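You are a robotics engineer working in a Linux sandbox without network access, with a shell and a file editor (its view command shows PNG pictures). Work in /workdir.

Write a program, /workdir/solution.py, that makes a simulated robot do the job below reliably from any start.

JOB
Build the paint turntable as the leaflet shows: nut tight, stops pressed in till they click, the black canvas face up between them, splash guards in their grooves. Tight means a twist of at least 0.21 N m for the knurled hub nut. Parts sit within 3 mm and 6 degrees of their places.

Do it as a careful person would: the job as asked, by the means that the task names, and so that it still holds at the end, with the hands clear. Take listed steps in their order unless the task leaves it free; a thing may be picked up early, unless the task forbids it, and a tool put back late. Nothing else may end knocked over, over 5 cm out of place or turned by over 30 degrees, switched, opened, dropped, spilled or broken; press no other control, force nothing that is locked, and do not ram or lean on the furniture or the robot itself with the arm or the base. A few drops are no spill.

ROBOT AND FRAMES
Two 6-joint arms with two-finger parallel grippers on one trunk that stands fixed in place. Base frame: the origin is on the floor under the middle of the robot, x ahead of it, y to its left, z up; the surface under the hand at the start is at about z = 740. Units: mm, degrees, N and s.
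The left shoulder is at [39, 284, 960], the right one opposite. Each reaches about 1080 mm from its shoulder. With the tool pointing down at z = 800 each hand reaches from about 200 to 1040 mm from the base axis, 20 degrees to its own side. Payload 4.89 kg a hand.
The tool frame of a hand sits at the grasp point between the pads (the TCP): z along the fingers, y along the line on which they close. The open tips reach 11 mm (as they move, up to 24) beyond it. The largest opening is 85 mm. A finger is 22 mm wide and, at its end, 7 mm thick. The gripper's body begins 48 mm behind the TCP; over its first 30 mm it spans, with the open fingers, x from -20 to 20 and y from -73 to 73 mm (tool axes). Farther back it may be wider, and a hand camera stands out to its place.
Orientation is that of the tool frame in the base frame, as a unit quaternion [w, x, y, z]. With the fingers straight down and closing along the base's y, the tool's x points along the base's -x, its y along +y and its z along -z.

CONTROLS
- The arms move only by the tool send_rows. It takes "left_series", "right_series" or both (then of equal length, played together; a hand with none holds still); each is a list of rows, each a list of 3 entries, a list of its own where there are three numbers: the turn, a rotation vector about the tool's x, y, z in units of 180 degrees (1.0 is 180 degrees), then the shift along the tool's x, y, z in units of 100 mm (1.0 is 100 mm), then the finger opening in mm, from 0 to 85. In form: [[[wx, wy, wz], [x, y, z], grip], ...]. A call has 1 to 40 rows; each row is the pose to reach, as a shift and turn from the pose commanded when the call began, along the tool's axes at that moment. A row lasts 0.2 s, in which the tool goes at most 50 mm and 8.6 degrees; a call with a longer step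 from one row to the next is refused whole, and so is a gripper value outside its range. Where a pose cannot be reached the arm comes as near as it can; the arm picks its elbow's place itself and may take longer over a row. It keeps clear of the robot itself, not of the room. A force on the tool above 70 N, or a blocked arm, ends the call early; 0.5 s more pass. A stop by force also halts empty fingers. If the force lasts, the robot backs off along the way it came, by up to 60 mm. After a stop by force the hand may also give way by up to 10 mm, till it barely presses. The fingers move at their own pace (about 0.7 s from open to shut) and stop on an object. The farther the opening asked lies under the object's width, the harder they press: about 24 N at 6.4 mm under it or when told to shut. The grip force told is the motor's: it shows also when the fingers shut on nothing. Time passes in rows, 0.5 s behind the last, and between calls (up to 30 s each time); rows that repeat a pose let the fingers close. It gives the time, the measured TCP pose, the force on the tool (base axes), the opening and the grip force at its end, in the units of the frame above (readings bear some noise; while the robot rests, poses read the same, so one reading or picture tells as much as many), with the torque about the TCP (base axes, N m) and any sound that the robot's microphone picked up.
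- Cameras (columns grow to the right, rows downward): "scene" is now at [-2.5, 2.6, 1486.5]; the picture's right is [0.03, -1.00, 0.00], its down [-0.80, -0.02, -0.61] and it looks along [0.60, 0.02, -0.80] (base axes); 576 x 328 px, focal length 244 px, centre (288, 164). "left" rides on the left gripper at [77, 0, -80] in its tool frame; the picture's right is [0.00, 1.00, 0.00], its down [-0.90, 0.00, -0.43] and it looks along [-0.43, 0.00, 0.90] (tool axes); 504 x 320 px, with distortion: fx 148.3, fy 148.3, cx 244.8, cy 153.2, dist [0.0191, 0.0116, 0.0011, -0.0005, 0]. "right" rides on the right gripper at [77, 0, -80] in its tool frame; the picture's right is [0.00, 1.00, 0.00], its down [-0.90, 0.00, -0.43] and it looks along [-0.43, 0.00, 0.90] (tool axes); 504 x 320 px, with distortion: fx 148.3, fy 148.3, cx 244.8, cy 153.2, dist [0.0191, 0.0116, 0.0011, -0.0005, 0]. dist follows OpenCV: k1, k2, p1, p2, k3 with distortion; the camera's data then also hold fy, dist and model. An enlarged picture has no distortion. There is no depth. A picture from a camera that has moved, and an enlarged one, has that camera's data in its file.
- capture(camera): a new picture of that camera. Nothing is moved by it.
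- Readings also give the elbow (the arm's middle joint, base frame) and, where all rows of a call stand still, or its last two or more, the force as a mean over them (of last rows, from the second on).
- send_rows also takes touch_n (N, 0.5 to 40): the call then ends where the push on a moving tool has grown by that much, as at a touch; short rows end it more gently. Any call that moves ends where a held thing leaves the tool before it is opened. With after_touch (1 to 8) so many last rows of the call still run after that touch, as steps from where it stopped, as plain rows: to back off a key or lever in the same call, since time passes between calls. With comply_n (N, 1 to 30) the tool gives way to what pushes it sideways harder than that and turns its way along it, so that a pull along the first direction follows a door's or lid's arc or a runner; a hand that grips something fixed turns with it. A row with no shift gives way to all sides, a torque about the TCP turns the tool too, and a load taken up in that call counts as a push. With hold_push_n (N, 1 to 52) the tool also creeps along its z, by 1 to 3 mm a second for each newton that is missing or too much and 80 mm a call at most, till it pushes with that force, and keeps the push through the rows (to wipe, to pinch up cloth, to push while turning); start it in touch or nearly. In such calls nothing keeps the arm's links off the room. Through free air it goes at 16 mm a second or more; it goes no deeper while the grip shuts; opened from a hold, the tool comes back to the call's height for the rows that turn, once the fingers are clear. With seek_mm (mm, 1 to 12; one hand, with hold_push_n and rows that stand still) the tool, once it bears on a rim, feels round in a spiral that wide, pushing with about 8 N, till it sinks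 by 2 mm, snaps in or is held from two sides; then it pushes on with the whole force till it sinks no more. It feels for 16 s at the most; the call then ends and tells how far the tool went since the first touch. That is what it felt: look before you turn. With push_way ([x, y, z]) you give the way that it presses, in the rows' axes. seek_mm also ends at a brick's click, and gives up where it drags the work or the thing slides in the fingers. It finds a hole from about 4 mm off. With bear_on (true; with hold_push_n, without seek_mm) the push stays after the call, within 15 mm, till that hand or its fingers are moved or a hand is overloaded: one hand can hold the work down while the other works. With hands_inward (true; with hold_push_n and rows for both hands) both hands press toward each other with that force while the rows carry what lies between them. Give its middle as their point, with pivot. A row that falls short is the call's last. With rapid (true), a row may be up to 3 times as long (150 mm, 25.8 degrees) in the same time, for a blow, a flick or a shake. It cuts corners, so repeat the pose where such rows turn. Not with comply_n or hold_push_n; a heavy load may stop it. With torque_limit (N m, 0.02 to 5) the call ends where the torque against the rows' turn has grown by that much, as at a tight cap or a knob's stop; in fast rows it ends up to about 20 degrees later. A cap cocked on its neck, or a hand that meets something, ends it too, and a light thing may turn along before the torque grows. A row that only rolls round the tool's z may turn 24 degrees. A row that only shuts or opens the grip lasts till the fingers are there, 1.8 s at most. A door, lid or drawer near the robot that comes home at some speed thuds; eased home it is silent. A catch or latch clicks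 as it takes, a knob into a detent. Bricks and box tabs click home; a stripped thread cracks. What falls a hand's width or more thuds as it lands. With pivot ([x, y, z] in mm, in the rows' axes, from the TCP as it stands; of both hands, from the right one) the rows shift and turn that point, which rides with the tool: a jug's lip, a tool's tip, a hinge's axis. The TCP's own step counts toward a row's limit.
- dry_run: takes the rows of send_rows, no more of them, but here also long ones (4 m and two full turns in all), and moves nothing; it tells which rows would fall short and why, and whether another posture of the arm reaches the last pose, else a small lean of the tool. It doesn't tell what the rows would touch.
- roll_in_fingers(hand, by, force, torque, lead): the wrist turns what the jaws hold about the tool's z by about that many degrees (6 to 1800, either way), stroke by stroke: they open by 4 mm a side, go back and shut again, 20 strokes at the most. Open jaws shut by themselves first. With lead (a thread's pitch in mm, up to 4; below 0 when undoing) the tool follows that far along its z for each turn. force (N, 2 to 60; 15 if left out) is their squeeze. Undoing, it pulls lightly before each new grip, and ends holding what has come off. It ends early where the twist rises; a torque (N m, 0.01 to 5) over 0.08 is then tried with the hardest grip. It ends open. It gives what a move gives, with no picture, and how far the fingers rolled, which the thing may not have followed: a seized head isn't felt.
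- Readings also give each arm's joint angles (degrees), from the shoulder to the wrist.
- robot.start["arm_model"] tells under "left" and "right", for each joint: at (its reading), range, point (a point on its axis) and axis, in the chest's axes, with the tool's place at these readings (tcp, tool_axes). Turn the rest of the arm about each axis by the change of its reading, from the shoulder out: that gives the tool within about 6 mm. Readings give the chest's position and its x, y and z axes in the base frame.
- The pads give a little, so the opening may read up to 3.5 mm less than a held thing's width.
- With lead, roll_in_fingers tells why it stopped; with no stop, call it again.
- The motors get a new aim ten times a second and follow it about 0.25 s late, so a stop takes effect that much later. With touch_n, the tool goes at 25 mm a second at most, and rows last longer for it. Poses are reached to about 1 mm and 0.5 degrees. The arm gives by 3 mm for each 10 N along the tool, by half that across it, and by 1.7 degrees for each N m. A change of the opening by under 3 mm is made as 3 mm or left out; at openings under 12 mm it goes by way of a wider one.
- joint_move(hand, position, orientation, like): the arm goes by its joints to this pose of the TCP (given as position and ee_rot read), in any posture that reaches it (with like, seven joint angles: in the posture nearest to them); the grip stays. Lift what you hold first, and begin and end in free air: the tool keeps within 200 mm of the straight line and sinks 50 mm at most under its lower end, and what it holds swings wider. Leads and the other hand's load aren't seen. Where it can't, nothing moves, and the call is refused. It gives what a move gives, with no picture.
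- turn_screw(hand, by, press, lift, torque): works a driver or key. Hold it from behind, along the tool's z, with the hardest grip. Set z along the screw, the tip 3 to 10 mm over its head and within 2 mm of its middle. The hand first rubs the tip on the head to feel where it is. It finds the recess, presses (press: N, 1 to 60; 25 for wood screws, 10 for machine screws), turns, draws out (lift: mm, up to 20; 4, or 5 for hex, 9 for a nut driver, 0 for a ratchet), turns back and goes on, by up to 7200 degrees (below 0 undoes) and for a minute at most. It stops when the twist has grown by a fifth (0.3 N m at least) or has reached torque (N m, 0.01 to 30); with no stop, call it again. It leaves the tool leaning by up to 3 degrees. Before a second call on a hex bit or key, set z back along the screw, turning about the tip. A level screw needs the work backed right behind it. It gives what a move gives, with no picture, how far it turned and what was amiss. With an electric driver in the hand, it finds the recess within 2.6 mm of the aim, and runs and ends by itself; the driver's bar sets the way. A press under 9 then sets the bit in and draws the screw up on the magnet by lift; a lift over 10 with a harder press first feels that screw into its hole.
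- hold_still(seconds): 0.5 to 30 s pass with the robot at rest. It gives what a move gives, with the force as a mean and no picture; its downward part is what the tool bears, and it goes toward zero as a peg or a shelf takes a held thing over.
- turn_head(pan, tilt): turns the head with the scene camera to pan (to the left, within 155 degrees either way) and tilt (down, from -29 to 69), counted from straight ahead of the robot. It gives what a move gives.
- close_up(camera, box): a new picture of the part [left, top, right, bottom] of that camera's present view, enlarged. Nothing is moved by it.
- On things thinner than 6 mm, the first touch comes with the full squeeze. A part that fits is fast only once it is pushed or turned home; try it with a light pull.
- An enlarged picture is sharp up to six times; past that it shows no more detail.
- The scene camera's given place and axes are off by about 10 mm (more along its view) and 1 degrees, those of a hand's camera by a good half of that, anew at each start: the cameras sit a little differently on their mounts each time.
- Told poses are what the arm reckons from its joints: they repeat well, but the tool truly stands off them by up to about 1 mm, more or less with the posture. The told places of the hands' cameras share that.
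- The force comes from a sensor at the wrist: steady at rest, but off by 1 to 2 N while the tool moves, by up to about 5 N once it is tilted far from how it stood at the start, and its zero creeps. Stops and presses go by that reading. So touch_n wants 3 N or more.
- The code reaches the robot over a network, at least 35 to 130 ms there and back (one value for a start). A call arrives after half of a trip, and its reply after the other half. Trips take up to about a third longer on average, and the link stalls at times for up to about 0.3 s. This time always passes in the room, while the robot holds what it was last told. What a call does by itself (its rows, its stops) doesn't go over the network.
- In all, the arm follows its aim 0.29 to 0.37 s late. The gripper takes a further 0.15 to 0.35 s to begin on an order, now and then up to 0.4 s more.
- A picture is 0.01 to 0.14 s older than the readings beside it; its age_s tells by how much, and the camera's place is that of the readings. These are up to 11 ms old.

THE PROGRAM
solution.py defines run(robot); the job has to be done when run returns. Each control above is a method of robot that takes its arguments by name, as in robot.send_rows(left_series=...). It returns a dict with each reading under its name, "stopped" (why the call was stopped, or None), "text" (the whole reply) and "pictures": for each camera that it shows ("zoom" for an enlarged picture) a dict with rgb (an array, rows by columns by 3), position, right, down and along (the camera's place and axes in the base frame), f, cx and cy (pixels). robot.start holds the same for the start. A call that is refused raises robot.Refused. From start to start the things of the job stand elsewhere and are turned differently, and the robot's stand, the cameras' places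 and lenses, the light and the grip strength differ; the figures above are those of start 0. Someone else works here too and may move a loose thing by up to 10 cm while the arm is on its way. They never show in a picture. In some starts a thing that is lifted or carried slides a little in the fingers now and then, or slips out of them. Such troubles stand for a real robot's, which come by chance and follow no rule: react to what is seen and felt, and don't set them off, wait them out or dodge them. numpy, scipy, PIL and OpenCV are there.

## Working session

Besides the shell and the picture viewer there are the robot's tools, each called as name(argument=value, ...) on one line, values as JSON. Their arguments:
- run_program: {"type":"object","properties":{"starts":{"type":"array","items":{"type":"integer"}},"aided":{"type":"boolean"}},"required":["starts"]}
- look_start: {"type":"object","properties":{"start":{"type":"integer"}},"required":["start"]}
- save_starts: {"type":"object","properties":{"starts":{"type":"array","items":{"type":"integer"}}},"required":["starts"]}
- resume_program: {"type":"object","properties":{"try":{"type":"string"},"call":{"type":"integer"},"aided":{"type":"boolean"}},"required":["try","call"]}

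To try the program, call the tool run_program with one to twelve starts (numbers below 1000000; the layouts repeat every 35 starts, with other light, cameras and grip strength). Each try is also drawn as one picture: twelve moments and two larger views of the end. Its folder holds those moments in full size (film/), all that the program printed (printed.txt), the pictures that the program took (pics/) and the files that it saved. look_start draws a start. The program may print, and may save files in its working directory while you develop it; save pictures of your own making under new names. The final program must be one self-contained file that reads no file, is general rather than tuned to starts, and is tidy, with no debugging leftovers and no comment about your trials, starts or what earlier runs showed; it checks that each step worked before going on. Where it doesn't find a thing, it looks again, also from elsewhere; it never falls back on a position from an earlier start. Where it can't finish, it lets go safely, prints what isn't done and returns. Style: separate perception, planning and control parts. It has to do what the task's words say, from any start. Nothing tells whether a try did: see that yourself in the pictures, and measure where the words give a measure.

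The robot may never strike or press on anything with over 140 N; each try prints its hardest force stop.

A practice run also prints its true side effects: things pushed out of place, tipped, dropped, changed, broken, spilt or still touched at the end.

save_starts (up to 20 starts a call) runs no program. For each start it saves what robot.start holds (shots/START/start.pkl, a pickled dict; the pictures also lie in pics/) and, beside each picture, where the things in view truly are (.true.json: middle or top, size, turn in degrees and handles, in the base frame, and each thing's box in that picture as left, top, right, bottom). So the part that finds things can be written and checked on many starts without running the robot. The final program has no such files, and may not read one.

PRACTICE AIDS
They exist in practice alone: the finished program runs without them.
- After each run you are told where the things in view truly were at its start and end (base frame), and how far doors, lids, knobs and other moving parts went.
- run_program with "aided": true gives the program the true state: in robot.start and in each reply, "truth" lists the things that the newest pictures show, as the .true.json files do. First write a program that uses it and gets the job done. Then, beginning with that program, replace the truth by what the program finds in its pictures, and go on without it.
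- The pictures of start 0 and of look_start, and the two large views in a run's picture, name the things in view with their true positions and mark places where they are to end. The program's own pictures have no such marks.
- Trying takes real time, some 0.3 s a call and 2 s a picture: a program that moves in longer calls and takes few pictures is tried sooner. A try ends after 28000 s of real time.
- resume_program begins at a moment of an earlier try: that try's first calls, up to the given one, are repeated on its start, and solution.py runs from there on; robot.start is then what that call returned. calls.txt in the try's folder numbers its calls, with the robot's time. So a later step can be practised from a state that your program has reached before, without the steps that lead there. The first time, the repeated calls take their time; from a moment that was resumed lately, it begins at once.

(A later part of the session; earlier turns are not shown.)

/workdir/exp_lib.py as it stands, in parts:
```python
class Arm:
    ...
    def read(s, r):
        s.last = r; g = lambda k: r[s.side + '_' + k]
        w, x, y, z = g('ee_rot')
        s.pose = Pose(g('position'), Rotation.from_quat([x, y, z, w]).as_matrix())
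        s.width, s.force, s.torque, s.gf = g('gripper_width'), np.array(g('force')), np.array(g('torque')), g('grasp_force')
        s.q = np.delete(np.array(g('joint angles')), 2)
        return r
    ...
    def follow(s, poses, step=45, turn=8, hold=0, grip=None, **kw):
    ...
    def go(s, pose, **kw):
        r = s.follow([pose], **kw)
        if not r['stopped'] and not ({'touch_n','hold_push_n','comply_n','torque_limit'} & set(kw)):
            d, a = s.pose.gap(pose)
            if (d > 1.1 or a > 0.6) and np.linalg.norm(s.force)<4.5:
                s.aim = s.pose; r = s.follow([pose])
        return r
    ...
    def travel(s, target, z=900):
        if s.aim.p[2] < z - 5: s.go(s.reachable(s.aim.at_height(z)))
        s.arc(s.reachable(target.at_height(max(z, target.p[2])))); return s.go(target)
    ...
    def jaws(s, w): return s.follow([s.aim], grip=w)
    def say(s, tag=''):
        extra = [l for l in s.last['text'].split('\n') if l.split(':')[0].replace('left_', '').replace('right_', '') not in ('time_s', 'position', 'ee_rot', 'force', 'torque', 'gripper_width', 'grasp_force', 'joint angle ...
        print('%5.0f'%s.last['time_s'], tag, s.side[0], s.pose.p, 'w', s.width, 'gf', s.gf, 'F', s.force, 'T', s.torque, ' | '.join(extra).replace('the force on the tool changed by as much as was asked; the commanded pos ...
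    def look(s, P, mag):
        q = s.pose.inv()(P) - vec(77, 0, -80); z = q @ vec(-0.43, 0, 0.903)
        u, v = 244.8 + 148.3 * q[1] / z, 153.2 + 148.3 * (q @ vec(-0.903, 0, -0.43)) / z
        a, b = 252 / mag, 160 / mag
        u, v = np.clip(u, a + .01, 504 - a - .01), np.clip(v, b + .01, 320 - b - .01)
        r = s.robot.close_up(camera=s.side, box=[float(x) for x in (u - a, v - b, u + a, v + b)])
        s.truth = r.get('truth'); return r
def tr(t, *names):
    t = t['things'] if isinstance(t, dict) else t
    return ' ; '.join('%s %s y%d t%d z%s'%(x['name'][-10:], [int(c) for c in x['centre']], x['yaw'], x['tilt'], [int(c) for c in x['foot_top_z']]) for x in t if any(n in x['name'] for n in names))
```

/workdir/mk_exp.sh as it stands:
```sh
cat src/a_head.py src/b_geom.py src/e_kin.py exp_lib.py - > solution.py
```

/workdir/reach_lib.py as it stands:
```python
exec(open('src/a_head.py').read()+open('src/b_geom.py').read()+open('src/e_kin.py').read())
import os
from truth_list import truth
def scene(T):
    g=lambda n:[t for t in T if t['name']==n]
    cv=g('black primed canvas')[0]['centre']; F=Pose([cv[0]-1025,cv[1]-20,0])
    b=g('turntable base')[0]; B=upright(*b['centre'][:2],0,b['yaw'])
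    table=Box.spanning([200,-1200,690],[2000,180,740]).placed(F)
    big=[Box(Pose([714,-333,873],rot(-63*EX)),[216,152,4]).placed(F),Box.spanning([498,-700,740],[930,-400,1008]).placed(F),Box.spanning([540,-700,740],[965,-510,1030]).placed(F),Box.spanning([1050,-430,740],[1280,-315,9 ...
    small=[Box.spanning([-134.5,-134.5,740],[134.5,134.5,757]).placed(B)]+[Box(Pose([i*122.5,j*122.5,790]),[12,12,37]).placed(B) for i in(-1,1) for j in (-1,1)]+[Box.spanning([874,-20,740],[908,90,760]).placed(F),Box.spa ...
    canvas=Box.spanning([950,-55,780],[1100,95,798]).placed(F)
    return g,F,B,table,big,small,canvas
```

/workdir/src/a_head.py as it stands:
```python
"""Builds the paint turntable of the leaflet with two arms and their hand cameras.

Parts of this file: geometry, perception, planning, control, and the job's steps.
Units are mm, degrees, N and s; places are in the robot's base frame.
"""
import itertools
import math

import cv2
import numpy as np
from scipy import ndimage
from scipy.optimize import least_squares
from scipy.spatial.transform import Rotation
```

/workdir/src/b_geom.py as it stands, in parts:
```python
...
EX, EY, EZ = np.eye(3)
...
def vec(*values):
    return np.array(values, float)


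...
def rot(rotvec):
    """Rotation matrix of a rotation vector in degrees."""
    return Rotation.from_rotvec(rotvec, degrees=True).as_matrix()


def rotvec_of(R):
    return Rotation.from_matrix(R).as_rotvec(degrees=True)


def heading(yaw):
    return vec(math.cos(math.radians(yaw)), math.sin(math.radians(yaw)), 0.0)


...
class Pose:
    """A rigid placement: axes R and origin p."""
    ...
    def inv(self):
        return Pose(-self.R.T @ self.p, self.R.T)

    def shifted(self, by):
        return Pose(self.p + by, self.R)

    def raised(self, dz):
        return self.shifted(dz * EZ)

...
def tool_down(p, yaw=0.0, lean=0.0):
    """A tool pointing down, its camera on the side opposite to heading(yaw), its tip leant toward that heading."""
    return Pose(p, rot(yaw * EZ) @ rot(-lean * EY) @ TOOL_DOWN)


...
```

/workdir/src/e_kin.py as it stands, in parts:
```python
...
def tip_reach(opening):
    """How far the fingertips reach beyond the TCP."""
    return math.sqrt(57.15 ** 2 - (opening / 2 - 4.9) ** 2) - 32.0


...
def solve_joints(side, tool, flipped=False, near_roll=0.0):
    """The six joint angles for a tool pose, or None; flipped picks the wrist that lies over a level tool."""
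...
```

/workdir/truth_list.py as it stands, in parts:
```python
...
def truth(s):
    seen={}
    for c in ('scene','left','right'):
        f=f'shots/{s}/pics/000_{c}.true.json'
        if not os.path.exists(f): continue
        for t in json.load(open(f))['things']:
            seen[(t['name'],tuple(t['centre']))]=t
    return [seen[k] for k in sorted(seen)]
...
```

run_program(starts=[18], aided=true)

```text
start 18: the program ran to its end; ended at 373 s after 145 calls; force stops 0; side effects: none; picture: runs/016_start18/film.png
truly, at the start (base frame, mm): turntable base middle [655.0, -10.0, 783.0], turned 180.0 degrees; wide washer middle [841.0, 121.0, 759.0], turned 180.0 degrees; wide washer middle [841.0, 49.0, 759.0], turned 180.0 degrees; thrust bearing middle [351.0, 44.0, 745.0], turned -15.0 degrees; turntable hub middle [452.0, 41.0, 768.0], turned 106.0 degrees; orange cross arm middle [939.0, -91.0, 747.0], turned 4.0 degrees; green cross arm middle [990.0, -38.0, 747.0], turned 180.0 degrees; black primed canvas middle [975.0, 70.0, 789.0], turned 180.0 degrees; splash guard middle [360.0, -53.0, 793.0], turned 180.0 degrees; splash guard middle [360.0, -88.0, 793.0], turned 180.0 degrees; splash guard middle [360.0, -123.0, 793.0], turned 180.0 degrees; splash guard middle [360.0, -158.0, 793.0], turned 180.0 degrees; knurled hub nut middle [262.0, 43.0, 747.0], turned 0.0 degrees; canvas stop middle [446.0, 135.0, 761.0], turned 180.0 degrees; canvas stop middle [392.0, 135.0, 761.0], turned 180.0 degrees; canvas stop middle [338.0, 135.0, 761.0], turned 180.0 degrees
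truly, at the end (base frame, mm): turntable base middle [655.0, -10.0, 783.0], turned 180.0 degrees; wide washer middle [655.0, -11.0, 758.0], turned 180.0 degrees; wide washer middle [655.0, -10.0, 807.0], turned -179.0 degrees; thrust bearing middle [299.0, 9.0, 745.0], turned -18.0 degrees; turntable hub middle [655.0, -10.0, 797.0], turned 88.0 degrees; orange cross arm middle [654.0, -10.0, 799.0], turned -1.0 degrees; green cross arm middle [655.0, -10.0, 799.0], turned 90.0 degrees; black primed canvas middle [976.0, 72.0, 789.0], turned -180.0 degrees; splash guard middle [360.0, -53.0, 793.0], turned 180.0 degrees; splash guard middle [360.0, -88.0, 793.0], turned 180.0 degrees; splash guard middle [360.0, -123.0, 793.0], turned 180.0 degrees; splash guard middle [360.0, -158.0, 793.0], turned 180.0 degrees; knurled hub nut middle [655.0, -10.0, 815.0], turned -16.0 degrees; canvas stop middle [446.0, 135.0, 761.0], turned 180.0 degrees; canvas stop middle [392.0, 135.0, 761.0], turned 180.0 degrees; canvas stop middle [338.0, 135.0, 761.0], turned 180.0 degrees
 ;  cross arm [656, -10, 799] y0 t0 z[792, 806]
  112 grip r [901.1 -38.3 769.1] w 24.0 gf 28.1 F [-1.2 -0.7  2. ] T [ 0.   -0.03  0.02] 
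  128 down r [655.   78.3 827.3] w 24.0 gf 27.9 F [ 0.6  0.1 -1. ] T [ 0.08  0.08 -0.04] stopped in row 23 (right hand): touch
ntable hub [655, -11, 797] y90 t0 z[768, 825] ;  cross arm [655, -11, 799] y90 t0 z[792, 806]
  153 lifted l [841.1  49.8 826.3] w 34.0 gf 27.4 F [ 0.   0.2 -0.5] T [-0.01 -0.01  0.  ] 
  160 down l [655.3  -9.6 830.5] w 34.0 gf 27.0 F [0.2 0.3 0. ] T [-0.03  0.03  0.02] 
ide washer [655, -11, 758] y180 t0 z[757, 759] ; ide washer [655, -10, 807] y-180 t0 z[806, 808]
  177 lifted l [261.8  42.8 815.7] w 32.0 gf 27.0 F [ 0.1 -0.1 -0.4] T [0.04 0.02 0.  ] 
  188 down l [655.4 -10.7 842.9] w 32.0 gf 27.6 F [0.2 0.3 1.1] T [0.   0.02 0.  ] stopped in row 16 (left hand): touch
ed hub nut [655, -11, 824] y-1 t0 z[817, 831]
  197 hold l [654.7  91.3 816.1] w 32.0 gf 0.0 F [-1.   1.5  0.1] T [-0.09 -0.04  0.13] 
  203 at nut r [655.5  -9.7 845.1] w 46.4 gf 0.0 F [ 0.6 -0.3  0.2] T [0.04 0.09 0.01] 
  270 roll r [654.7 -10.1 841.2] w 48.0 gf 0.2 F [ 0.3  0.  -0.1] T [0.01 0.05 0.01] fingers rolled: 1030.0 | strokes: 7
  270    L l [654.3  91.7 815.5] w 32.0 gf 0.1 F [-0.9  1.5 -0.2] T [-0.12 -0.02  0.13] fingers rolled: 1030.0 | strokes: 7
ntable hub [655, -10, 797] y86 t0 z[768, 825] ;  cross arm [655, -10, 799] y-4 t0 z[792, 806] ;  cross arm [655, -10, 799] y88 t0 z[792, 806] ; ed hub nut [655, -10, 820] y52 t0 z[813, 827]
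  335 roll r [655.6 -10.4 838.6] w 48.0 gf 0.1 F [ 0.  -0.2 -0.4] T [ 0.03 -0.01  0.01] fingers rolled: 900.0 | strokes: 6
  335    L l [654.4  91.7 815.5] w 32.0 gf 0.1 F [-1.1  1.5 -0.6] T [-0.16 -0.05  0.15] fingers rolled: 900.0 | strokes: 6
ntable hub [655, -10, 797] y86 t0 z[768, 825] ;  cross arm [655, -10, 799] y-4 t0 z[792, 806] ;  cross arm [655, -10, 799] y88 t0 z[792, 806] ; ed hub nut [655, -10, 816] y-127 t0 z[809, 823]
  373 roll r [654.9  -9.6 838.8] w 47.6 gf 0.1 F [ 0.5 -0.2 -0.2] T [0.02 0.07 0.  ] fingers rolled: 259.0 | strokes: 4 | stopped: the twist at the wrist rose to the torque asked for
  373    L l [654.4  91.7 815.5] w 32.0 gf 0.0 F [-1.   1.5 -0.5] T [-0.12 -0.07  0.14] fingers rolled: 259.0 | strokes: 4 | stopped: the twist at the wrist rose to the torque asked for
ntable hub [655, -10, 797] y88 t0 z[768, 825] ;  cross arm [654, -10, 799] y-1 t0 z[792, 806] ;  cross arm [655, -10, 799] y90 t0 z[792, 806] ; ed hub nut [655, -10, 815] y-16 t0 z[808, 822]
```

```bash
cd /workdir && sh mk_exp.sh <<'E'
def run(robot):
    L,R=Arm(robot,'left'),Arm(robot,'right'); L.grip=32; R.grip=48
    S=vec(655,-10,0)
    R.go(R.aim.raised(70)); R.travel(tool_down([450,-420,1150]))
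    L.go(L.aim.raised(50))
    def find(arm,name,near):
        T=arm.truth['things'] if isinstance(arm.truth,dict) else arm.truth
        return min((t for t in T if name in t['name']),key=lambda t:np.hypot(t['centre'][0]-near[0],t['centre'][1]-near[1]))
    for k,x in enumerate((446,392,338,284)):
        t=tool_down([x,135,755.5+tip_reach(26)])
        L.grip=40; L.travel(t.raised(50)); L.look(vec(x,135,764),5)
        L.go(t,step=5,touch_n=6); L.jaws(18); L.go(t.raised(40),step=10); L.say('lifted'); L.look(L.pose([0,0,20]),6)
        L.travel(tool_down([655,-10,900])); L.look(S+[0,0,806],1.5)
        o=find(L,'orange' if k%2==0 else 'green',S); d=heading(o['yaw']+(180 if k>1 else 0)); H=S+82*d
        t=tool_down([H[0],H[1],807.5+tip_reach(26)]); L.go(t.raised(30)); L.look(H+[0,0,806],6)
        L.go(t.raised(-2),step=2,touch_n=3); L.say('touch'); print(tr(L.last['truth'],'e hub'))
        if k==0:
            for j in range(14):
                L.go(L.aim.raised(-1.2),hold=2); L.say('step')
                if 'click' in L.last['text'] or L.force[2]>32: break
            L.look(H+[0,0,806],4); print(tr(L.truth,'stop','e hub','cross'))
        else:
            L.follow([L.aim],hold=10,hold_push_n=25); L.say('push')
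            L.look(H+[0,0,806],4); print(tr(L.truth,'stop','e hub','cross'))
        L.jaws(40); L.go(t.raised(50)); L.look(H+[0,0,806],4); print(tr(L.truth,'stop','e hub','cross'))
E
```

```text
(no output)
```

resume_program(try="016_start18", call=145, aided=true)

```text
start 18: the program ran to its end; ended at 517 s after 115 calls; force stops 0; side effects: none; picture: runs/017_start18/film.png
truly, at the start (base frame, mm): turntable base middle [655.0, -10.0, 783.0], turned 180.0 degrees; wide washer middle [841.0, 121.0, 759.0], turned 180.0 degrees; wide washer middle [841.0, 49.0, 759.0], turned 180.0 degrees; thrust bearing middle [351.0, 44.0, 745.0], turned -15.0 degrees; turntable hub middle [452.0, 41.0, 768.0], turned 106.0 degrees; orange cross arm middle [939.0, -91.0, 747.0], turned 4.0 degrees; green cross arm middle [990.0, -38.0, 747.0], turned 180.0 degrees; black primed canvas middle [975.0, 70.0, 789.0], turned 180.0 degrees; splash guard middle [360.0, -53.0, 793.0], turned 180.0 degrees; splash guard middle [360.0, -88.0, 793.0], turned 180.0 degrees; splash guard middle [360.0, -123.0, 793.0], turned 180.0 degrees; splash guard middle [360.0, -158.0, 793.0], turned 180.0 degrees; knurled hub nut middle [262.0, 43.0, 747.0], turned 0.0 degrees; canvas stop middle [446.0, 135.0, 761.0], turned 180.0 degrees; canvas stop middle [392.0, 135.0, 761.0], turned 180.0 degrees; canvas stop middle [338.0, 135.0, 761.0], turned 180.0 degrees
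truly, at the end (base frame, mm): turntable base middle [655.0, -10.0, 783.0], turned 180.0 degrees; wide washer middle [655.0, -11.0, 758.0], turned 180.0 degrees; wide washer middle [655.0, -11.0, 807.0], turned -177.0 degrees; thrust bearing middle [299.0, 9.0, 745.0], turned -18.0 degrees; turntable hub middle [655.0, -11.0, 797.0], turned 91.0 degrees; orange cross arm middle [655.0, -11.0, 799.0], turned 1.0 degrees; green cross arm middle [655.0, -11.0, 799.0], turned 92.0 degrees; black primed canvas middle [976.0, 72.0, 789.0], turned -180.0 degrees; splash guard middle [360.0, -53.0, 793.0], turned 180.0 degrees; splash guard middle [360.0, -88.0, 793.0], turned 180.0 degrees; splash guard middle [360.0, -123.0, 793.0], turned 180.0 degrees; splash guard middle [360.0, -158.0, 793.0], turned 180.0 degrees; knurled hub nut middle [655.0, -11.0, 815.0], turned -13.0 degrees; canvas stop middle [736.0, -10.0, 813.0], turned -178.0 degrees; canvas stop middle [651.0, 70.0, 815.0], turned -180.0 degrees; canvas stop middle [574.0, -12.0, 813.0], turned -179.0 degrees
ub [656, -9, 797] y89 t5 z[766, 828]
  450 push l [655.2  74.1 822.2] w 26.0 gf 27.4 F [-2.3 10.4 22.8] T [-0.08  0.07 -0.07] 
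ntable hub [655, -8, 797] y89 t7 z[765, 829] ;  cross arm [655, -8, 799] y-1 t7 z[789, 810] ;  cross arm [655, -7, 799] y91 t7 z[780, 819] ; anvas stop [737, -8, 812] y180 t7 z[793, 830] ; anvas stop [655, 74, 805] y179 t3 z[787, 823] ; anvas stop [338, 135, 761] y180 t0 z[744, 778]
ntable hub [655, -9, 797] y88 t4 z[766, 828] ;  cross arm [655, -9, 799] y-2 t4 z[789, 809] ;  cross arm [655, -9, 799] y90 t4 z[785, 813] ; anvas stop [737, -10, 812] y179 t4 z[794, 830] ; anvas stop [656, 73, 809] y178 t4 z[791, 827] ; anvas stop [338, 135, 761] y180 t0 z[744, 778]
  467 lifted l [338.2 134.9 819.9] w 26.0 gf 27.2 F [ 0.  -0.1 -0.4] T [0.02 0.02 0.01] 
  479 touch l [573.3  -7.3 830.9] w 26.0 gf 27.5 F [-0.4 -0.1  0.3] T [0.05 0.01 0.03] 
ntable hub [654, -9, 797] y89 t3 z[766, 827]
  482 push l [571.7  -8.2 818.5] w 26.0 gf 27.5 F [-7.9 -1.1 19.2] T [-0.04  0.19  0.01] heard: snap
ntable hub [652, -10, 797] y89 t7 z[765, 829] ;  cross arm [652, -10, 799] y-1 t7 z[780, 819] ;  cross arm [652, -10, 799] y91 t7 z[789, 809] ; anvas stop [731, -11, 823] y180 t7 z[805, 842] ; anvas stop [649, 71, 813] y179 t7 z[795, 832] ; anvas stop [570, -9, 803] y180 t7 z[785, 822]
ntable hub [654, -10, 797] y89 t2 z[767, 827] ;  cross arm [654, -10, 799] y-1 t2 z[791, 808] ;  cross arm [654, -10, 799] y91 t2 z[789, 810] ; anvas stop [735, -11, 815] y180 t2 z[797, 832] ; anvas stop [653, 72, 812] y179 t2 z[795, 830] ; anvas stop [573, -8, 812] y180 t2 z[795, 830]
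  498 lifted l [283.7 135.  819.6] w 26.0 gf 27.9 F [ 0.4  0.5 -0.4] T [-0.03  0.05  0.01] 
  510 touch l [656.  -92.  830.5] w 26.0 gf 27.8 F [-0.1 -0.6  1. ] T [-0.03 -0.03  0.03] 
ntable hub [654, -11, 797] y90 t2 z[767, 827]
  513 push l [657.9 -94.4 821.5] w 26.4 gf 27.4 F [-0.8 -5.  25.1] T [0.35 0.11 0.04] heard: snap
ntable hub [655, -13, 797] y91 t7 z[765, 829] ;  cross arm [655, -13, 799] y1 t7 z[791, 808] ;  cross arm [655, -13, 799] y92 t7 z[780, 818] ; anvas stop [736, -14, 813] y-178 t7 z[795, 832] ; anvas stop [651, 65, 824] y-180 t7 z[806, 843] ; anvas stop [574, -16, 813] y-179 t7 z[795, 832]
ntable hub [655, -11, 797] y91 t0 z[768, 825] ;  cross arm [655, -11, 799] y1 t0 z[792, 806] ;  cross arm [655, -11, 799] y92 t0 z[792, 806] ; anvas stop [736, -10, 813] y-178 t0 z[796, 830] ; anvas stop [651, 70, 815] y-180 t0 z[798, 832] ; anvas stop [574, -12, 813] y-179 t0 z[796, 830]
```

```bash
cd /workdir && cut -c1-330 runs/017_start18/printed.txt | head -40; ls runs/017_start18/pics | tail -30
```

```text
  392 lifted l [445.8 135.2 819.9] w 26.0 gf 27.0 F [ 0.1  0.1 -1.1] T [0.02 0.02 0.  ] 
  402 touch l [737.8 -11.3 829.8] w 26.0 gf 27.6 F [0.2 0.1 0.8] T [ 0.   -0.02  0.03] 
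ntable hub [656, -10, 797] y88 t3 z[767, 827]
  403 step l [738.  -11.1 828.9] w 26.0 gf 27.3 F [1.5 0.2 1.7] T [-0.01 -0.08  0.03] 
  405 step l [738.2 -11.4 828.2] w 26.0 gf 27.1 F [3.9 0.2 2.6] T [ 0.   -0.07  0.03] 
  406 step l [738.4 -11.4 827.8] w 26.0 gf 28.0 F [3.6 0.2 3. ] T [ 0.01 -0.11  0.03] 
  407 step l [738.4 -11.3 827.2] w 26.0 gf 27.4 F [3.6 0.4 4.5] T [-0.02 -0.01  0.04] 
  408 step l [738.5 -11.4 826.7] w 26.0 gf 27.3 F [3.1 0.1 5.1] T [ 0.04 -0.02  0.04] 
  410 step l [738.7 -11.5 825.5] w 26.0 gf 27.4 F [2.7 0.9 6.5] T [-0.03 -0.03  0.03] 
  411 step l [738.8 -11.6 825.2] w 26.0 gf 27.4 F [2.6 0.4 7.5] T [0.05 0.   0.03] 
  412 step l [738.8 -11.8 825. ] w 26.0 gf 27.7 F [2.5 0.8 8.8] T [0.02 0.02 0.03] 
  414 step l [739.  -11.4 824.5] w 26.0 gf 26.8 F [ 3.8  1.2 11.2] T [ 0.03 -0.05  0.02] 
  415 step l [739.1 -11.6 824.1] w 26.0 gf 27.2 F [ 4.1  1.3 12.7] T [0.03 0.03 0.01] 
  416 step l [739.2 -11.2 823.8] w 26.0 gf 27.6 F [ 3.8  0.6 14.8] T [-0.02 -0.03  0.04] 
  417 step l [739.2 -11.6 823.6] w 26.0 gf 27.3 F [ 3.   1.  14.9] T [ 0.   -0.02  0.02] 
  419 step l [739.5 -11.6 822.5] w 26.0 gf 27.8 F [ 2.6  1.3 16.9] T [ 0.06 -0.03  0.  ] heard: snap
  420 step l [739.5 -11.4 822.2] w 26.0 gf 27.7 F [ 2.3  0.7 18.6] T [ 0.03 -0.05  0.05] 
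ntable hub [657, -10, 797] y89 t7 z[765, 829] ;  cross arm [658, -11, 799] y-1 t7 z[780, 818] ;  cross arm [658, -10, 799] y91 t7 z[790, 808] ; anvas stop [740, -12, 803] y-180 t5 z[785, 822] ; anvas stop [392, 135, 761] y180 t0 z[744, 778] ; anvas stop [338, 135, 761] y180 t0 z[744, 778]
ntable hub [657, -10, 797] y89 t4 z[766, 827] ;  cross arm [657, -11, 799] y-1 t4 z[785, 814] ;  cross arm [657, -10, 799] y91 t4 z[791, 807] ; anvas stop [739, -12, 807] y-180 t4 z[789, 825] ; anvas stop [392, 135, 761] y180 t0 z[744, 778] ; anvas stop [338, 135, 761] y180 t0 z[744, 778]
  437 lifted l [392.4 134.8 820.1] w 26.0 gf 27.9 F [-0.1  0.1 -0.7] T [ 0.01 -0.03 -0.01] 
  448 touch l [653.7  72.8 836.6] w 26.0 gf 27.4 F [0.  0.2 0.9] T [-0.03  0.    0.02] stopped in row 15 (left hand): touch
ntable hub [656, -9, 797] y89 t5 z[766, 828]
  450 push l [655.2  74.1 822.2] w 26.0 gf 27.4 F [-2.3 10.4 22.8] T [-0.08  0.07 -0.07] 
ntable hub [655, -8, 797] y89 t7 z[765, 829] ;  cross arm [655, -8, 799] y-1 t7 z[789, 810] ;  cross arm [655, -7, 799] y91 t7 z[780, 819] ; anvas stop [737, -8, 812] y180 t7 z[793, 830] ; anvas stop [655, 74, 805] y179 t3 z[787, 823] ; anvas stop [338, 135, 761] y180 t0 z[744, 778]
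ntable hub [655, -9, 797] y88 t4 z[766, 828] ;  cross arm [655, -9, 799] y-2 t4 z[789, 809] ;  cross arm [655, -9, 799] y90 t4 z[785, 813] ; anvas stop [737, -10, 812] y179 t4 z[794, 830] ; anvas stop [656, 73, 809] y178 t4 z[791, 827] ; anvas stop [338, 135, 761] y180 t0 z[744, 778]
  467 lifted l [338.2 134.9 819.9] w 26.0 gf 27.2 F [ 0.  -0.1 -0.4] T [0.02 0.02 0.01] 
  479 touch l [573.3  -7.3 830.9] w 26.0 gf 27.5 F [-0.4 -0.1  0.3] T [0.05 0.01 0.03] 
ntable hub [654, -9, 797] y89 t3 z[766, 827]
  482 push l [571.7  -8.2 818.5] w 26.0 gf 27.5 F [-7.9 -1.1 19.2] T [-0.04  0.19  0.01] heard: snap
ntable hub [652, -10, 797] y89 t7 z[765, 829] ;  cross arm [652, -10, 799] y-1 t7 z[780, 819] ;  cross arm [652, -10, 799] y91 t7 z[789, 809] ; anvas stop [731, -11, 823] y180 t7 z[805, 842] ; anvas stop [649, 71, 813] y179 t7 z[795, 832] ; anvas stop [570, -9, 803] y180 t7 z[785, 822]
ntable hub [654, -10, 797] y89 t2 z[767, 827] ;  cross arm [654, -10, 799] y-1 t2 z[791, 808] ;  cross arm [654, -10, 799] y91 t2 z[789, 810] ; anvas stop [735, -11, 815] y180 t2 z[797, 832] ; anvas stop [653, 72, 812] y179 t2 z[795, 830] ; anvas stop [573, -8, 812] y180 t2 z[795, 830]
  498 lifted l [283.7 135.  819.6] w 26.0 gf 27.9 F [ 0.4  0.5 -0.4] T [-0.03  0.05  0.01] 
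  510 touch l [656.  -92.  830.5] w 26.0 gf 27.8 F [-0.1 -0.6  1. ] T [-0.03 -0.03  0.03] 
ntable hub [654, -11, 797] y90 t2 z[767, 827]
  513 push l [657.9 -94.4 821.5] w 26.4 gf 27.4 F [-0.8 -5.  25.1] T [0.35 0.11 0.04] heard: snap
ntable hub [655, -13, 797] y91 t7 z[765, 829] ;  cross arm [655, -13, 799] y1 t7 z[791, 808] ;  cross arm [655, -13, 799] y92 t7 z[780, 818] ; anvas stop [736, -14, 813] y-178 t7 z[795, 832] ; anvas stop [651, 65, 824] y-180 t7 z[806, 843] ; anvas stop [574, -16, 813] y-179 t7 z[795, 832]
ntable hub [655, -11, 797] y91 t0 z[768, 825] ;  cross arm [655, -11, 799] y1 t0 z[792, 806] ;  cross arm [655, -11, 799] y92 t0 z[792, 806] ; anvas stop [736, -10, 813] y-178 t0 z[796, 830] ; anvas stop [651, 70, 815] y-180 t0 z[798, 832] ; anvas stop [574, -12, 813] y-179 t0 z[796, 830]
238_zoom.json
238_zoom.png
241_zoom.json
241_zoom.png
245_zoom.json
245_zoom.png
251_zoom.json
251_zoom.png
256_zoom.json
256_zoom.png
262_zoom.json
262_zoom.png
264_zoom.json
264_zoom.png
267_zoom.json
267_zoom.png
272_zoom.json
272_zoom.png
278_zoom.json
278_zoom.png
282_zoom.json
282_zoom.png
288_zoom.json
288_zoom.png
290_zoom.json
290_zoom.png
294_zoom.json
294_zoom.png
298_zoom.json
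298_zoom.png
```

View /workdir/runs/017_start18/film.png

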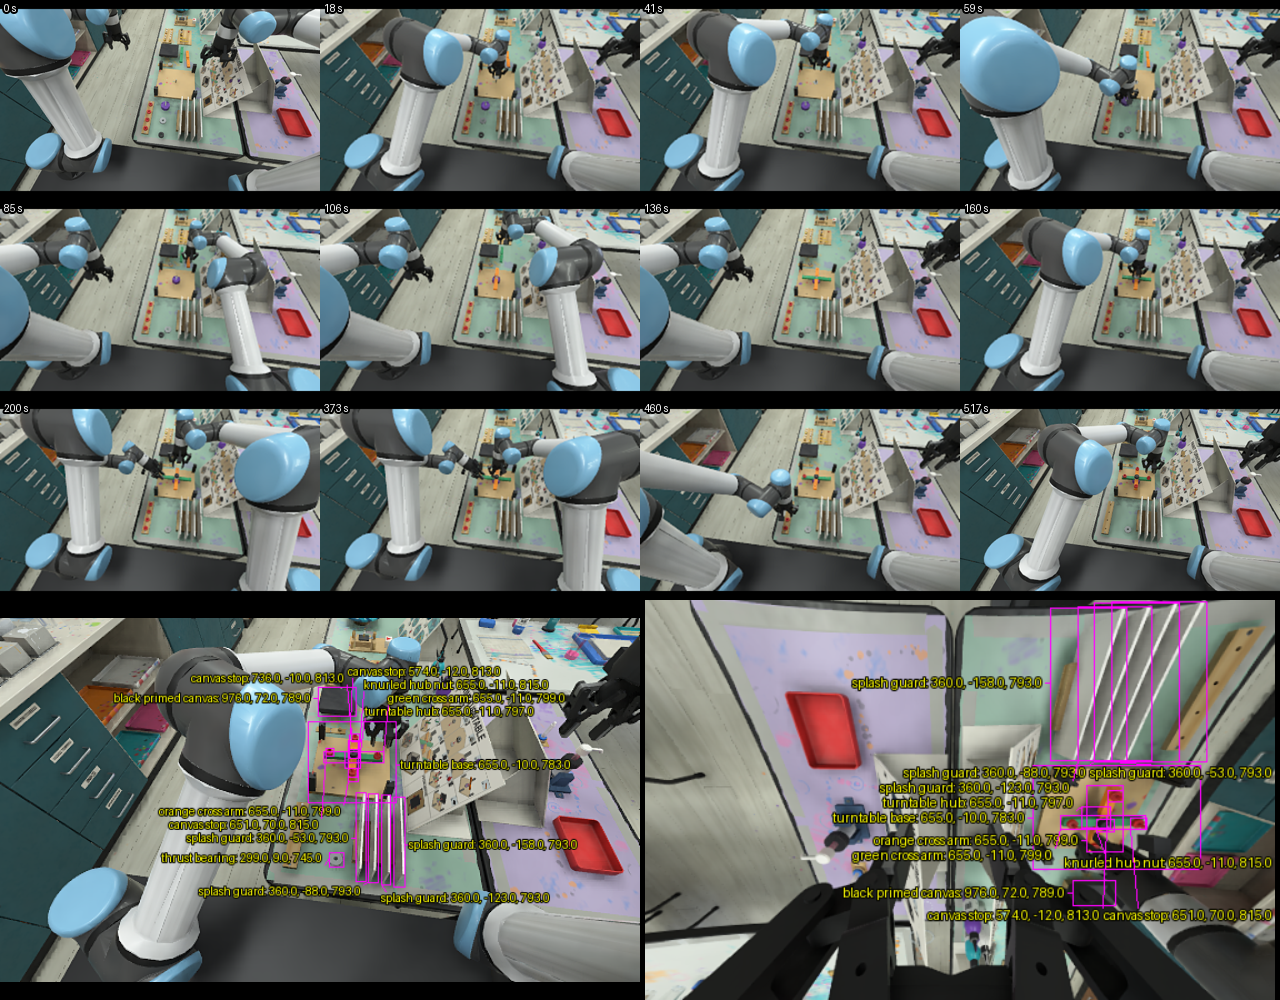

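```bash
cd /workdir && cat reach_test2.py; tail -2 runs/017_start18/calls.txt; cat meas.py | head -60
```

```text
exec(open('reach_lib.py').read())
def level_tool(p,yaw,pitch,side):
    z=heading(yaw); y=EZ*side; R=np.c_[np.cross(y,z),y,z]
    return Pose(p,rot(pitch*np.cross(EZ,z))@R)
cases=[]
for s in (0,1,3,5,6,15,19):
    cases.append((s,truth(s)))
import copy
T=copy.deepcopy(truth(1))
for t in T:
    if t['name']=='turntable base': t['centre']=[713,-38,783]
cases.append(('hard',T))
for s,T in cases:
    g,F,B,table,big,small,canvas=scene(T)
    cv=np.array(g('black primed canvas')[0]['centre'])
    turn=[Cylinder.spanning(102,757,834).placed(B)]
    for flipped in (False,True):
      for side in (1,-1):
        line='';line2=''
        for yaw in range(-110,-19,10):
            ok='.'
            for pitch in (4,8,12,16,20):
                tool=level_tool([0,0,0],yaw,pitch,side); tip=cv+[-50,75-20,0]
                tool.p=tip-tool.R[:,2]*20+[0,0,8]
                good=True
                for tl in (tool,tool.shifted(-40*heading(yaw)),tool.raised(90)):
                    q=solve_joints('left',tl,flipped)
                    if not joints_allowed(q) or clearance(link_balls('left',q),big+small+turn+[table])<8 or clearance(placed_balls(gripper_balls(50),tl),big+small[:-1]+turn+[table])<2: good=False
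                if good: ok=str(pitch//4); break
            line+=ok
        for yaw in range(-150,31,10):
            ok='.'
            tool=level_tool([0,0,0],yaw,0,side)
            for dyaw in (0,20,40):
                cyaw=yaw+90-dyaw
                tip=Pose(B.p+[0,0,827],rot(cyaw*EZ))([-50,55,0]); tool.p=tip-tool.R[:,2]*24
                good=True
                for tl in (tool,tool.shifted(-40*heading(yaw)),tool.raised(60)):
                    q=solve_joints('left',tl,flipped)
                    if not joints_allowed(q) or clearance(link_balls('left',q),big+small+[table])<8 or clearance(placed_balls(gripper_balls(36),tl),big+small+[table])<2: good=False
                ok+='1' if good else '0'
            line2+=ok
        print(s,'flip' if flipped else 'norm',side,line,line2)
print('pick yaws -110..-20; place yaws -150..30')
259 517.0 s send_rows
260 517.1 s close_up
from dv import *
from scipy.optimize import least_squares
from scipy.spatial.transform import Rotation as Rot
ids=[3,4,5,8,10,12,14,15,16,19,20,22,23,25,26]
C=[load('runs/006_start2/pics/%03d_zoom.png'%i) for i in ids]
def px(sheet,x,y):
    x/=1.25;y/=1.25; k=int(y//320)*3+int(x//504)+(9 if sheet else 0); return k,x%504-0.4,y%320-0.4
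def cam(k,p):
    c=dict(C[k]); M=np.array([c['right'],c['down'],c['along']]).T
    c['position']=c['position']+M@p[:3]; M=M@Rot.from_rotvec(p[3:6],degrees=True).as_matrix()
    c['right'],c['down'],c['along']=M.T; return c
def pr(c,P):
    d=np.array(P,float)-c['position']; z=d@c['along']; return np.array([c['cx']+c['f']*(d@c['right'])/z, c['cy']+c['f']*(d@c['down'])/z])
obs=[(px(0,108,169),[841,-1,760]),(px(0,308,999),[360,-46,751]),(px(0,1570,622),[459,-36,797]),(px(0,999,985),[392,85,778]),
(px(0,1018,513),[655-134.5,-60+134.5,827]),(px(0,706,169),[900,-55,798]),(px(0,1152,167),[900,95,798]),(px(0,811,281),[1050,-55,798]),(px(0,1090,281),[1050,95,798]),
(px(1,941,559),[841,71,760]),(px(1,949,641),[841,-1,760]),(px(1,908,145),[392,85,778]),(px(1,1163,144),[446,85,778]),(px(1,826,179),[360,-46,751]),(px(1,1136,310),[459,-36,797]),(px(1,1858,617),[1050,95,798]),(px(1,1472,620),[900,95,798]),(px(0,1780,983),[360,-46,751])]
def res(p): return np.concatenate([pr(cam(k,p),P)-[u,v] for (k,u,v),P in obs])
s=least_squares(res,np.zeros(6),loss='soft_l1'); p=s.x; print(p.round(2), res(p).round(1))
def Z(sh,x,y,z):
    k,u,v=px(sh,x,y); return onz(cam(k,p),u,v,z).round(1)
def Y(sh,x,y,Yv):
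    k,u,v=px(sh,x,y); c=cam(k,p); r=ray(c,u,v); return (c['position']+r*(Yv-c['position'][1])/r[1]).round(1)
print('post',[Z(0,*q,827)-[655,-60,0] for q in ((1018,513),(823,513),(823,591),(880,591),(879,645),(823,645),(823,716),(890,716),(891,659),(942,659),(941,716),(1006,716))])
print('plate', Y(1,343,458,74.5),Y(1,346,497,74.5),Y(1,369,708,74.5))
print('spindle',Y(1,1574,192,-55),Y(1,1574,279,-63),Y(1,1559,250,-60),Y(1,1589,250,-60), [Z(0,*q,786) for q in ((293,638),(329,638),(284,630),(338,630),(311,638))])
print('hub',Y(1,1130,113,-8),Y(1,1130,186,-8),Y(1,1115,207,-8),Y(1,1136,210,-31),Y(1,1136,310,-36),Y(1,1120,280,-36),Y(1,1151,280,-36))
print('lugs',[Z(0,*q,767)-[459,-36,0] for q in ((1533,495),(1673,560),(1606,700),(1475,637),(1481,474),(1558,437),(1553,622),(1588,622),(1422,590),(1723,590))])
print('stop',Y(1,908,20,98),Y(1,908,57,98),Y(1,885,110,85),Y(1,931,110,85),Y(1,895,146,85),Y(1,921,146,85),Y(1,908,130,90))
print('strip',Y(1,563,114,101),Y(1,566,153,101), Z(1,563,114,740),Z(1,566,153,754),Z(1,530,201,754))
print('bearing',[Z(0,*q,751) for q in ((208,997),(410,997),(279,999),(339,999))])
print('washer',[Z(1,*q,760) for q in ((865,555),(1015,555),(916,559),(965,559),(921,560),(960,560))])
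print('block',Z(1,1575,492,740),Z(1,1710,492,740),Z(0,772,89,740),Z(0,1108,88,740))
print('rack',Z(1,661,182,740),Z(1,1014,180,740),Y(1,657,255,-91),Y(1,1015,255,-91))
print('arm holes',Z(0,1490,118,754),Z(0,1479,118,754),Z(0,1501,118,754),Z(0,1366,153,754),Z(0,1371,222,754),Z(0,1374,270,754),Z(0,1355,153,754),Z(0,1378,153,754),Z(0,1356,222,754),Z(0,1386,222,754))
```

```bash
cd /workdir && python3 reach_test2.py; cat > t1.py <<'E'
exec(open('reach_lib.py').read())
np.set_printoptions(precision=1,suppress=True)
def level_tool(p,yaw,pitch,side):
    z=heading(yaw); y=EZ*side; R=np.c_[np.cross(y,z),y,z]
    return Pose(p,rot(pitch*np.cross(EZ,z))@R)
for yaw in (-60,-70,-80,-90,-100,-110):
  for side in (1,-1):
    for fl in (False,True):
        print(yaw,side,fl,solve_joints('left',level_tool([925,150,797],yaw,12,side),fl),solve_joints('left',level_tool([605,70,827],yaw,0,side),fl))
E
python3 t1.py
```

```text
0 norm 1 ...333.... .000.000.000.000.111.111.000.000.000.000.000.000.000.000.000.000.000.000.000
0 norm -1 ..53...... .000.000.000.110.111.111.000.000.000.000.000.000.000.000.000.000.000.000.000
0 flip 1 .......... .000.000.000.000.111.111.000.000.000.000.000.000.000.111.111.011.000.000.000
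0 flip -1 .......... .000.000.000.000.111.111.000.000.000.000.000.000.110.111.011.001.000.000.000
1 norm 1 ...43333.. .000.000.000.000.000.000.000.001.000.000.000.000.000.000.000.000.000.000.000
1 norm -1 ...43333.. .000.000.000.100.000.000.000.001.000.000.000.000.000.000.000.000.000.000.000
1 flip 1 ......333. .000.000.000.000.000.000.000.011.001.000.000.000.000.001.000.000.000.000.000
1 flip -1 ......333. .000.000.000.000.000.000.000.011.010.000.000.000.000.000.000.000.000.000.000
3 norm 1 ...33333.. .000.000.000.001.110.000.000.011.001.000.000.000.000.000.000.000.000.000.000
3 norm -1 ..33333... .000.000.000.100.111.000.000.011.010.001.000.000.000.000.000.000.000.000.000
3 flip 1 .....3333. .000.000.000.000.110.000.000.011.001.000.000.000.001.010.001.000.000.000.000
3 flip -1 .....33... .000.000.000.100.111.000.000.011.010.001.000.000.000.001.000.000.000.000.000
5 norm 1 ...43333.. .000.000.000.000.110.000.000.011.001.000.000.000.000.000.000.000.000.000.000
5 norm -1 ...4333... .000.000.000.100.111.000.000.011.010.001.000.000.000.000.000.000.000.000.000
5 flip 1 ......333. .000.000.000.000.110.000.000.011.001.000.000.000.001.010.001.000.000.000.000
5 flip -1 ......3... .000.000.000.000.111.000.000.011.010.001.000.000.000.001.000.000.000.000.000
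6 norm 1 ..333333.. .000.000.000.001.110.111.111.000.000.000.000.000.000.000.000.000.000.000.000
6 norm -1 ..33333... .000.000.000.100.111.111.111.000.000.000.000.000.000.000.000.000.000.000.000
6 flip 1 .....3333. .000.000.000.001.110.111.111.000.000.000.000.000.001.010.001.000.000.000.000
6 flip -1 .....33... .000.000.000.100.111.111.111.000.000.000.000.000.000.001.000.000.000.000.000
15 norm 1 ..3333.... .000.000.000.001.100.111.111.000.000.000.000.000.000.000.000.000.000.000.000
15 norm -1 ..33...... .000.000.000.100.111.111.111.000.000.000.000.000.000.000.000.000.000.000.000
15 flip 1 .....3.... .000.000.000.000.100.111.111.000.000.000.000.000.001.100.111.011.000.000.000
15 flip -1 .......... .000.000.000.100.111.111.111.000.000.000.000.000.100.111.001.000.000.000.000
19 norm 1 ..5.3333.. .000.000.000.000.110.111.000.000.001.000.000.000.000.000.000.000.000.000.000
19 norm -1 ..53333... .000.000.000.100.111.111.000.000.010.001.000.000.000.000.000.000.000.000.000
19 flip 1 ......333. .000.000.000.000.110.111.000.000.001.000.000.000.001.010.001.000.000.000.000
19 flip -1 ......3... .000.000.000.100.111.111.000.000.010.001.000.000.000.001.000.000.000.000.000
hard norm 1 ...433.... .000.000.000.000.111.000.000.000.001.000.000.000.000.000.000.000.000.000.000
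hard norm -1 ...4...... .000.000.000.110.111.000.000.000.010.000.000.000.000.000.000.000.000.000.000
hard flip 1 .......... .000.000.000.000.111.000.000.000.001.000.000.000.000.111.111.011.000.000.000
hard flip -1 .......... .000.000.000.000.111.000.000.000.010.000.000.000.110.111.011.001.000.000.000
pick yaws -110..-20; place yaws -150..30
-60 1 False [  -5.3   79.4   56.2  198.6   27.3 -114.3] [  0.9  68.2 107.2 265.4  30.9 -90. ]
-60 1 True [ -5.3  75.8  33.1  -8.  -27.3  65.7] [  0.9  39.7 117.1  66.7 -30.9  90. ]
-60 -1 False [ -5.3  79.4  56.2 198.6  27.3  65.7] [  0.9  68.2 107.2 265.4  30.9  90. ]
-60 -1 True [  -5.3   75.8   33.1   -8.   -27.3 -114.3] [  0.9  39.7 117.1  66.7 -30.9 -90. ]
-70 1 False [  -6.4   79.5   53.   180.4   18.1 -130.6] [ -1.4  68.8 102.  260.8  18.6 -90. ]
-70 1 True None [ -1.4  41.7 111.6  63.3 -18.6  90. ]
-70 -1 False [ -6.4  79.5  53.  180.4  18.1  49.4] [ -1.4  68.8 102.  260.8  18.6  90. ]
-70 -1 True None [ -1.4  41.7 111.6  63.3 -18.6 -90. ]
-80 1 False [  -6.8   75.4   53.3  143.5   12.4 -164.9] [ -2.6  69.8  95.6 255.4   7.4 -90. ]
-80 1 True None [ -2.6  44.4 104.9  59.3  -7.4  90. ]
-80 -1 False [ -6.8  75.4  53.3 143.5  12.4  15.1] [ -2.6  69.8  95.6 255.4   7.4  90. ]
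-80 -1 True None [ -2.6  44.4 104.9  59.3  -7.4 -90. ]
-90 1 False [ -6.7  76.1  39.   86.4  13.7 150.5] [-2.7 47.5 97.3 54.8  2.7 90. ]
-90 1 True None [ -2.7  71.5  88.2 249.7  -2.7 -90. ]
-90 -1 False [ -6.7  76.1  39.   86.4  13.7 -29.5] [ -2.7  47.5  97.3  54.8   2.7 -90. ]
-90 -1 True None [ -2.7  71.5  88.2 249.7  -2.7  90. ]
-100 1 False None [-2.2 51.  89.  50.  12.2 90. ]
-100 1 True None [ -2.2  73.9  79.8 243.6 -12.2 -90. ]
-100 -1 False None [ -2.2  51.   89.   50.   12.2 -90. ]
-100 -1 True None [ -2.2  73.9  79.8 243.6 -12.2  90. ]
-110 1 False None [-1. 55. 80. 45. 21. 90.]
-110 1 True None [ -1.   76.8  70.5 237.3 -21.  -90. ]
-110 -1 False None [ -1.  55.  80.  45.  21. -90.]
-110 -1 True None [ -1.   76.8  70.5 237.3 -21.   90. ]
```

```bash
cd /workdir && sh mk_exp.sh <<'E'
def level_tool(p,yaw,pitch,side):
    z=heading(yaw); y=EZ*side; R=np.c_[np.cross(y,z),y,z]
    return Pose(p,rot(pitch*np.cross(EZ,z))@R)
def run(robot):
    L,R=Arm(robot,'left'),Arm(robot,'right'); L.grip=24; R.grip=48
    t=tool_down([360,-53,841-24+tip_reach(5)])
    L.travel(t.raised(70),z=930); L.look(vec(360,-53,841),3); L.look(vec(470,-53,841),6)
    L.go(t,step=5,touch_n=5); L.jaws(0); L.say('grip'); L.go(t.raised(30),step=5); L.go(t.raised(130),step=20); L.say('lifted')
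    L.look(L.pose([-110,0,0]),5);L.look(L.pose([-110,0,90]),5); L.look(L.pose([50,0,90]),2); print(tr(L.truth,'guard'))
    seat=tool_down([655,112.5,t.p[2]+11]); top=seat.raised(70)
    L.go(top.raised(60)); L.go(top.raised(4)); L.look(vec(775,112.5,827),6); L.look(vec(540,112.5,827),6)
    for dx,dy in ((0,0),(0,1),(0,-1),(1,0),(-1,0),(0,1.6),(0,-1.6),(1.6,0),(-1.6,0),(0,0)):
        s=top.shifted([dx,dy,0]); L.go(s.raised(4)); e=s.inv()@L.pose; print('off',dx,dy,'err',(L.pose.p-s.p).round(1),rotvec_of(e.R).round(2))
        L.go(s.raised(-8),step=1,touch_n=3); e=s.inv()@L.pose; print('   end',(L.pose.p-s.p).round(1),rotvec_of(e.R).round(2),L.force,L.torque,bool(L.last['stopped']))
        L.look(vec(775,112.5,827),6); print('   ',[ (x['centre'],x['yaw'],x['tilt']) for x in (L.truth['things'] if isinstance(L.truth,dict) else L.truth) if 'guard' in x['name'] and x['centre'][0]>600])
        L.go(s.raised(5),step=3)
    L.go(seat.raised(-3),step=3,touch_n=6); L.say('seat'); L.jaws(20); L.go(seat.raised(60)); L.look(vec(775,112.5,827),3); print(tr(L.truth,'guard'))
E
```

```text
(no output)
```

resume_program(try="017_start18", call=260, aided=true)

```text
start 18: the program ran to its end; ended at 596 s after 65 calls; force stops 0; side effects: none; picture: runs/018_start18/film.png
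truly, at the start (base frame, mm): turntable base middle [655.0, -10.0, 783.0], turned 180.0 degrees; wide washer middle [841.0, 121.0, 759.0], turned 180.0 degrees; wide washer middle [841.0, 49.0, 759.0], turned 180.0 degrees; thrust bearing middle [351.0, 44.0, 745.0], turned -15.0 degrees; turntable hub middle [452.0, 41.0, 768.0], turned 106.0 degrees; orange cross arm middle [939.0, -91.0, 747.0], turned 4.0 degrees; green cross arm middle [990.0, -38.0, 747.0], turned 180.0 degrees; black primed canvas middle [975.0, 70.0, 789.0], turned 180.0 degrees; splash guard middle [360.0, -53.0, 793.0], turned 180.0 degrees; splash guard middle [360.0, -88.0, 793.0], turned 180.0 degrees; splash guard middle [360.0, -123.0, 793.0], turned 180.0 degrees; splash guard middle [360.0, -158.0, 793.0], turned 180.0 degrees; knurled hub nut middle [262.0, 43.0, 747.0], turned 0.0 degrees; canvas stop middle [446.0, 135.0, 761.0], turned 180.0 degrees; canvas stop middle [392.0, 135.0, 761.0], turned 180.0 degrees; canvas stop middle [338.0, 135.0, 761.0], turned 180.0 degrees
truly, at the end (base frame, mm): turntable base middle [655.0, -10.0, 783.0], turned 180.0 degrees; wide washer middle [655.0, -11.0, 758.0], turned 180.0 degrees; wide washer middle [655.0, -11.0, 807.0], turned -177.0 degrees; thrust bearing middle [299.0, 9.0, 745.0], turned -18.0 degrees; turntable hub middle [655.0, -11.0, 797.0], turned 91.0 degrees; orange cross arm middle [655.0, -11.0, 799.0], turned 1.0 degrees; green cross arm middle [655.0, -11.0, 799.0], turned 92.0 degrees; black primed canvas middle [976.0, 72.0, 789.0], turned -180.0 degrees; splash guard middle [655.0, 112.0, 804.0], turned 180.0 degrees; splash guard middle [360.0, -88.0, 793.0], turned 180.0 degrees; splash guard middle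 [360.0, -123.0, 793.0], turned 180.0 degrees; splash guard middle [360.0, -158.0, 793.0], turned 180.0 degrees; knurled hub nut middle [655.0, -11.0, 815.0], turned -13.0 degrees; canvas stop middle [736.0, -10.0, 813.0], turned -178.0 degrees; canvas stop middle [651.0, 70.0, 815.0], turned -180.0 degrees; canvas stop middle [574.0, -12.0, 813.0], turned -179.0 degrees
  528 grip l [360.5 -53.1 842.3] w 4.8 gf 25.4 F [0.2 0.6 0. ] T [0.   0.   0.04] 
  531 lifted l [359.8 -53.  972.5] w 4.8 gf 25.6 F [ 0.4 -0.1 -1.2] T [0.01 0.03 0.01] 
lash guard [359, -53, 924] y180 t0 z[876, 971] ; lash guard [360, -88, 793] y180 t0 z[746, 841] ; lash guard [360, -123, 793] y180 t0 z[746, 841] ; lash guard [360, -158, 793] y180 t0 z[746, 841]
off 0 0 err [-0.1  0.   4.4] [ 0.   -0.11 -0.46]
   end [ 0.1  0.  -8. ] [ 0.   -0.11 -0.23] [ 0.2  0.3 -0.6] [-0.03  0.04  0.01] False
    [([654.0, 112.0, 867.0], -180.0, 0)]
off 0 1 err [0.1 0.1 4.6] [ 0.   -0.11 -0.34]
   end [ 0.2 -0.3 -8.2] [ 0.11 -0.11 -0.23] [ 0.3 -0.5 -0.7] [-0.07  0.02 -0.05] False
    [([655.0, 113.0, 866.0], -180.0, 0)]
off 0 -1 err [-0.5  0.2  4.4] [ 0.   -0.11 -0.34]
   end [-0.1  0.3 -3.3] [-0.11  0.   -0.23] [0.7 0.4 0.6] [ 0.07  0.12 -0.03] True
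    [([654.0, 112.0, 871.0], -180.0, 0)]
off 1 0 err [-0.1 -0.4  4.2] [ 0.   -0.11  0.23]
   end [ 0.3 -0.4 -8.2] [ 0.   -0.11  0.11] [-0.1  0.1 -0.4] [ 0.03 -0.02  0.03] False
    [([656.0, 112.0, 866.0], 180.0, 0)]
off -1 0 err [0.2 0.5 3.7] [ 0.   -0.11  0.11]
   end [ 0.4  0.4 -2.8] [0.   0.   0.23] [ 0.8 -0.1  0. ] [0.04 0.02 0.02] True
    [([654.0, 113.0, 872.0], 180.0, 0)]
off 0 1.6 err [-0.1  1.   4.4] [ 0.   -0.11 -0.34]
   end [0.2 1.  0.2] [ 0.   -0.34 -0.46] [-0.1  0.1  0.1] [ 0.01 -0.07  0.02] True
    [([655.0, 115.0, 875.0], -180.0, 0)]
off 0 -1.6 err [-0.2 -0.1  3.4] [0.   0.34 0.23]
   end [ 0.1 -0.2  0.8] [0.11 0.11 0.11] [0.  0.1 0.9] [ 0.02 -0.12  0.02] True
    [([654.0, 110.0, 875.0], 180.0, 0)]
off 1.6 0 err [0.1 0.2 4.1] [0.11 0.34 0.11]
   end [ 0.3  0.2 -7.8] [0.11 0.34 0.11] [-0.2  0.5 -0.5] [-0.03 -0.04  0.02] False
    [([656.0, 112.0, 867.0], 180.0, 1)]
off -1.6 0 err [ 0.1 -0.1  4.4] [0.11 0.34 0.11]
   end [ 0.7 -0.1 -2.5] [0.11 0.34 0.11] [ 1.2 -0.1 -0.2] [ 0.   -0.03  0.03] True
    [([653.0, 112.0, 872.0], 180.0, 1)]
off 0 0 err [-1.  -0.1  4. ] [ 0.11 -0.23  0.11]
   end [-0.7  0.1 -2.7] [ 0.11 -0.11  0.11] [0.7 0.2 0.7] [-0.02  0.08  0.02] True
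    [([654.0, 112.0, 872.0], 180.0, 0)]
  592 seat l [654.8 112.5 853.2] w 4.8 gf 25.3 F [0.4 0.5 0.5] T [-0.05 -0.08  0.01] stopped in row 26 (left hand): touch
lash guard [655, 112, 804] y180 t0 z[757, 852] ; lash guard [360, -88, 793] y180 t0 z[746, 841] ; lash guard [360, -123, 793] y180 t0 z[746, 841] ; lash guard [360, -158, 793] y180 t0 z[746, 841]
```

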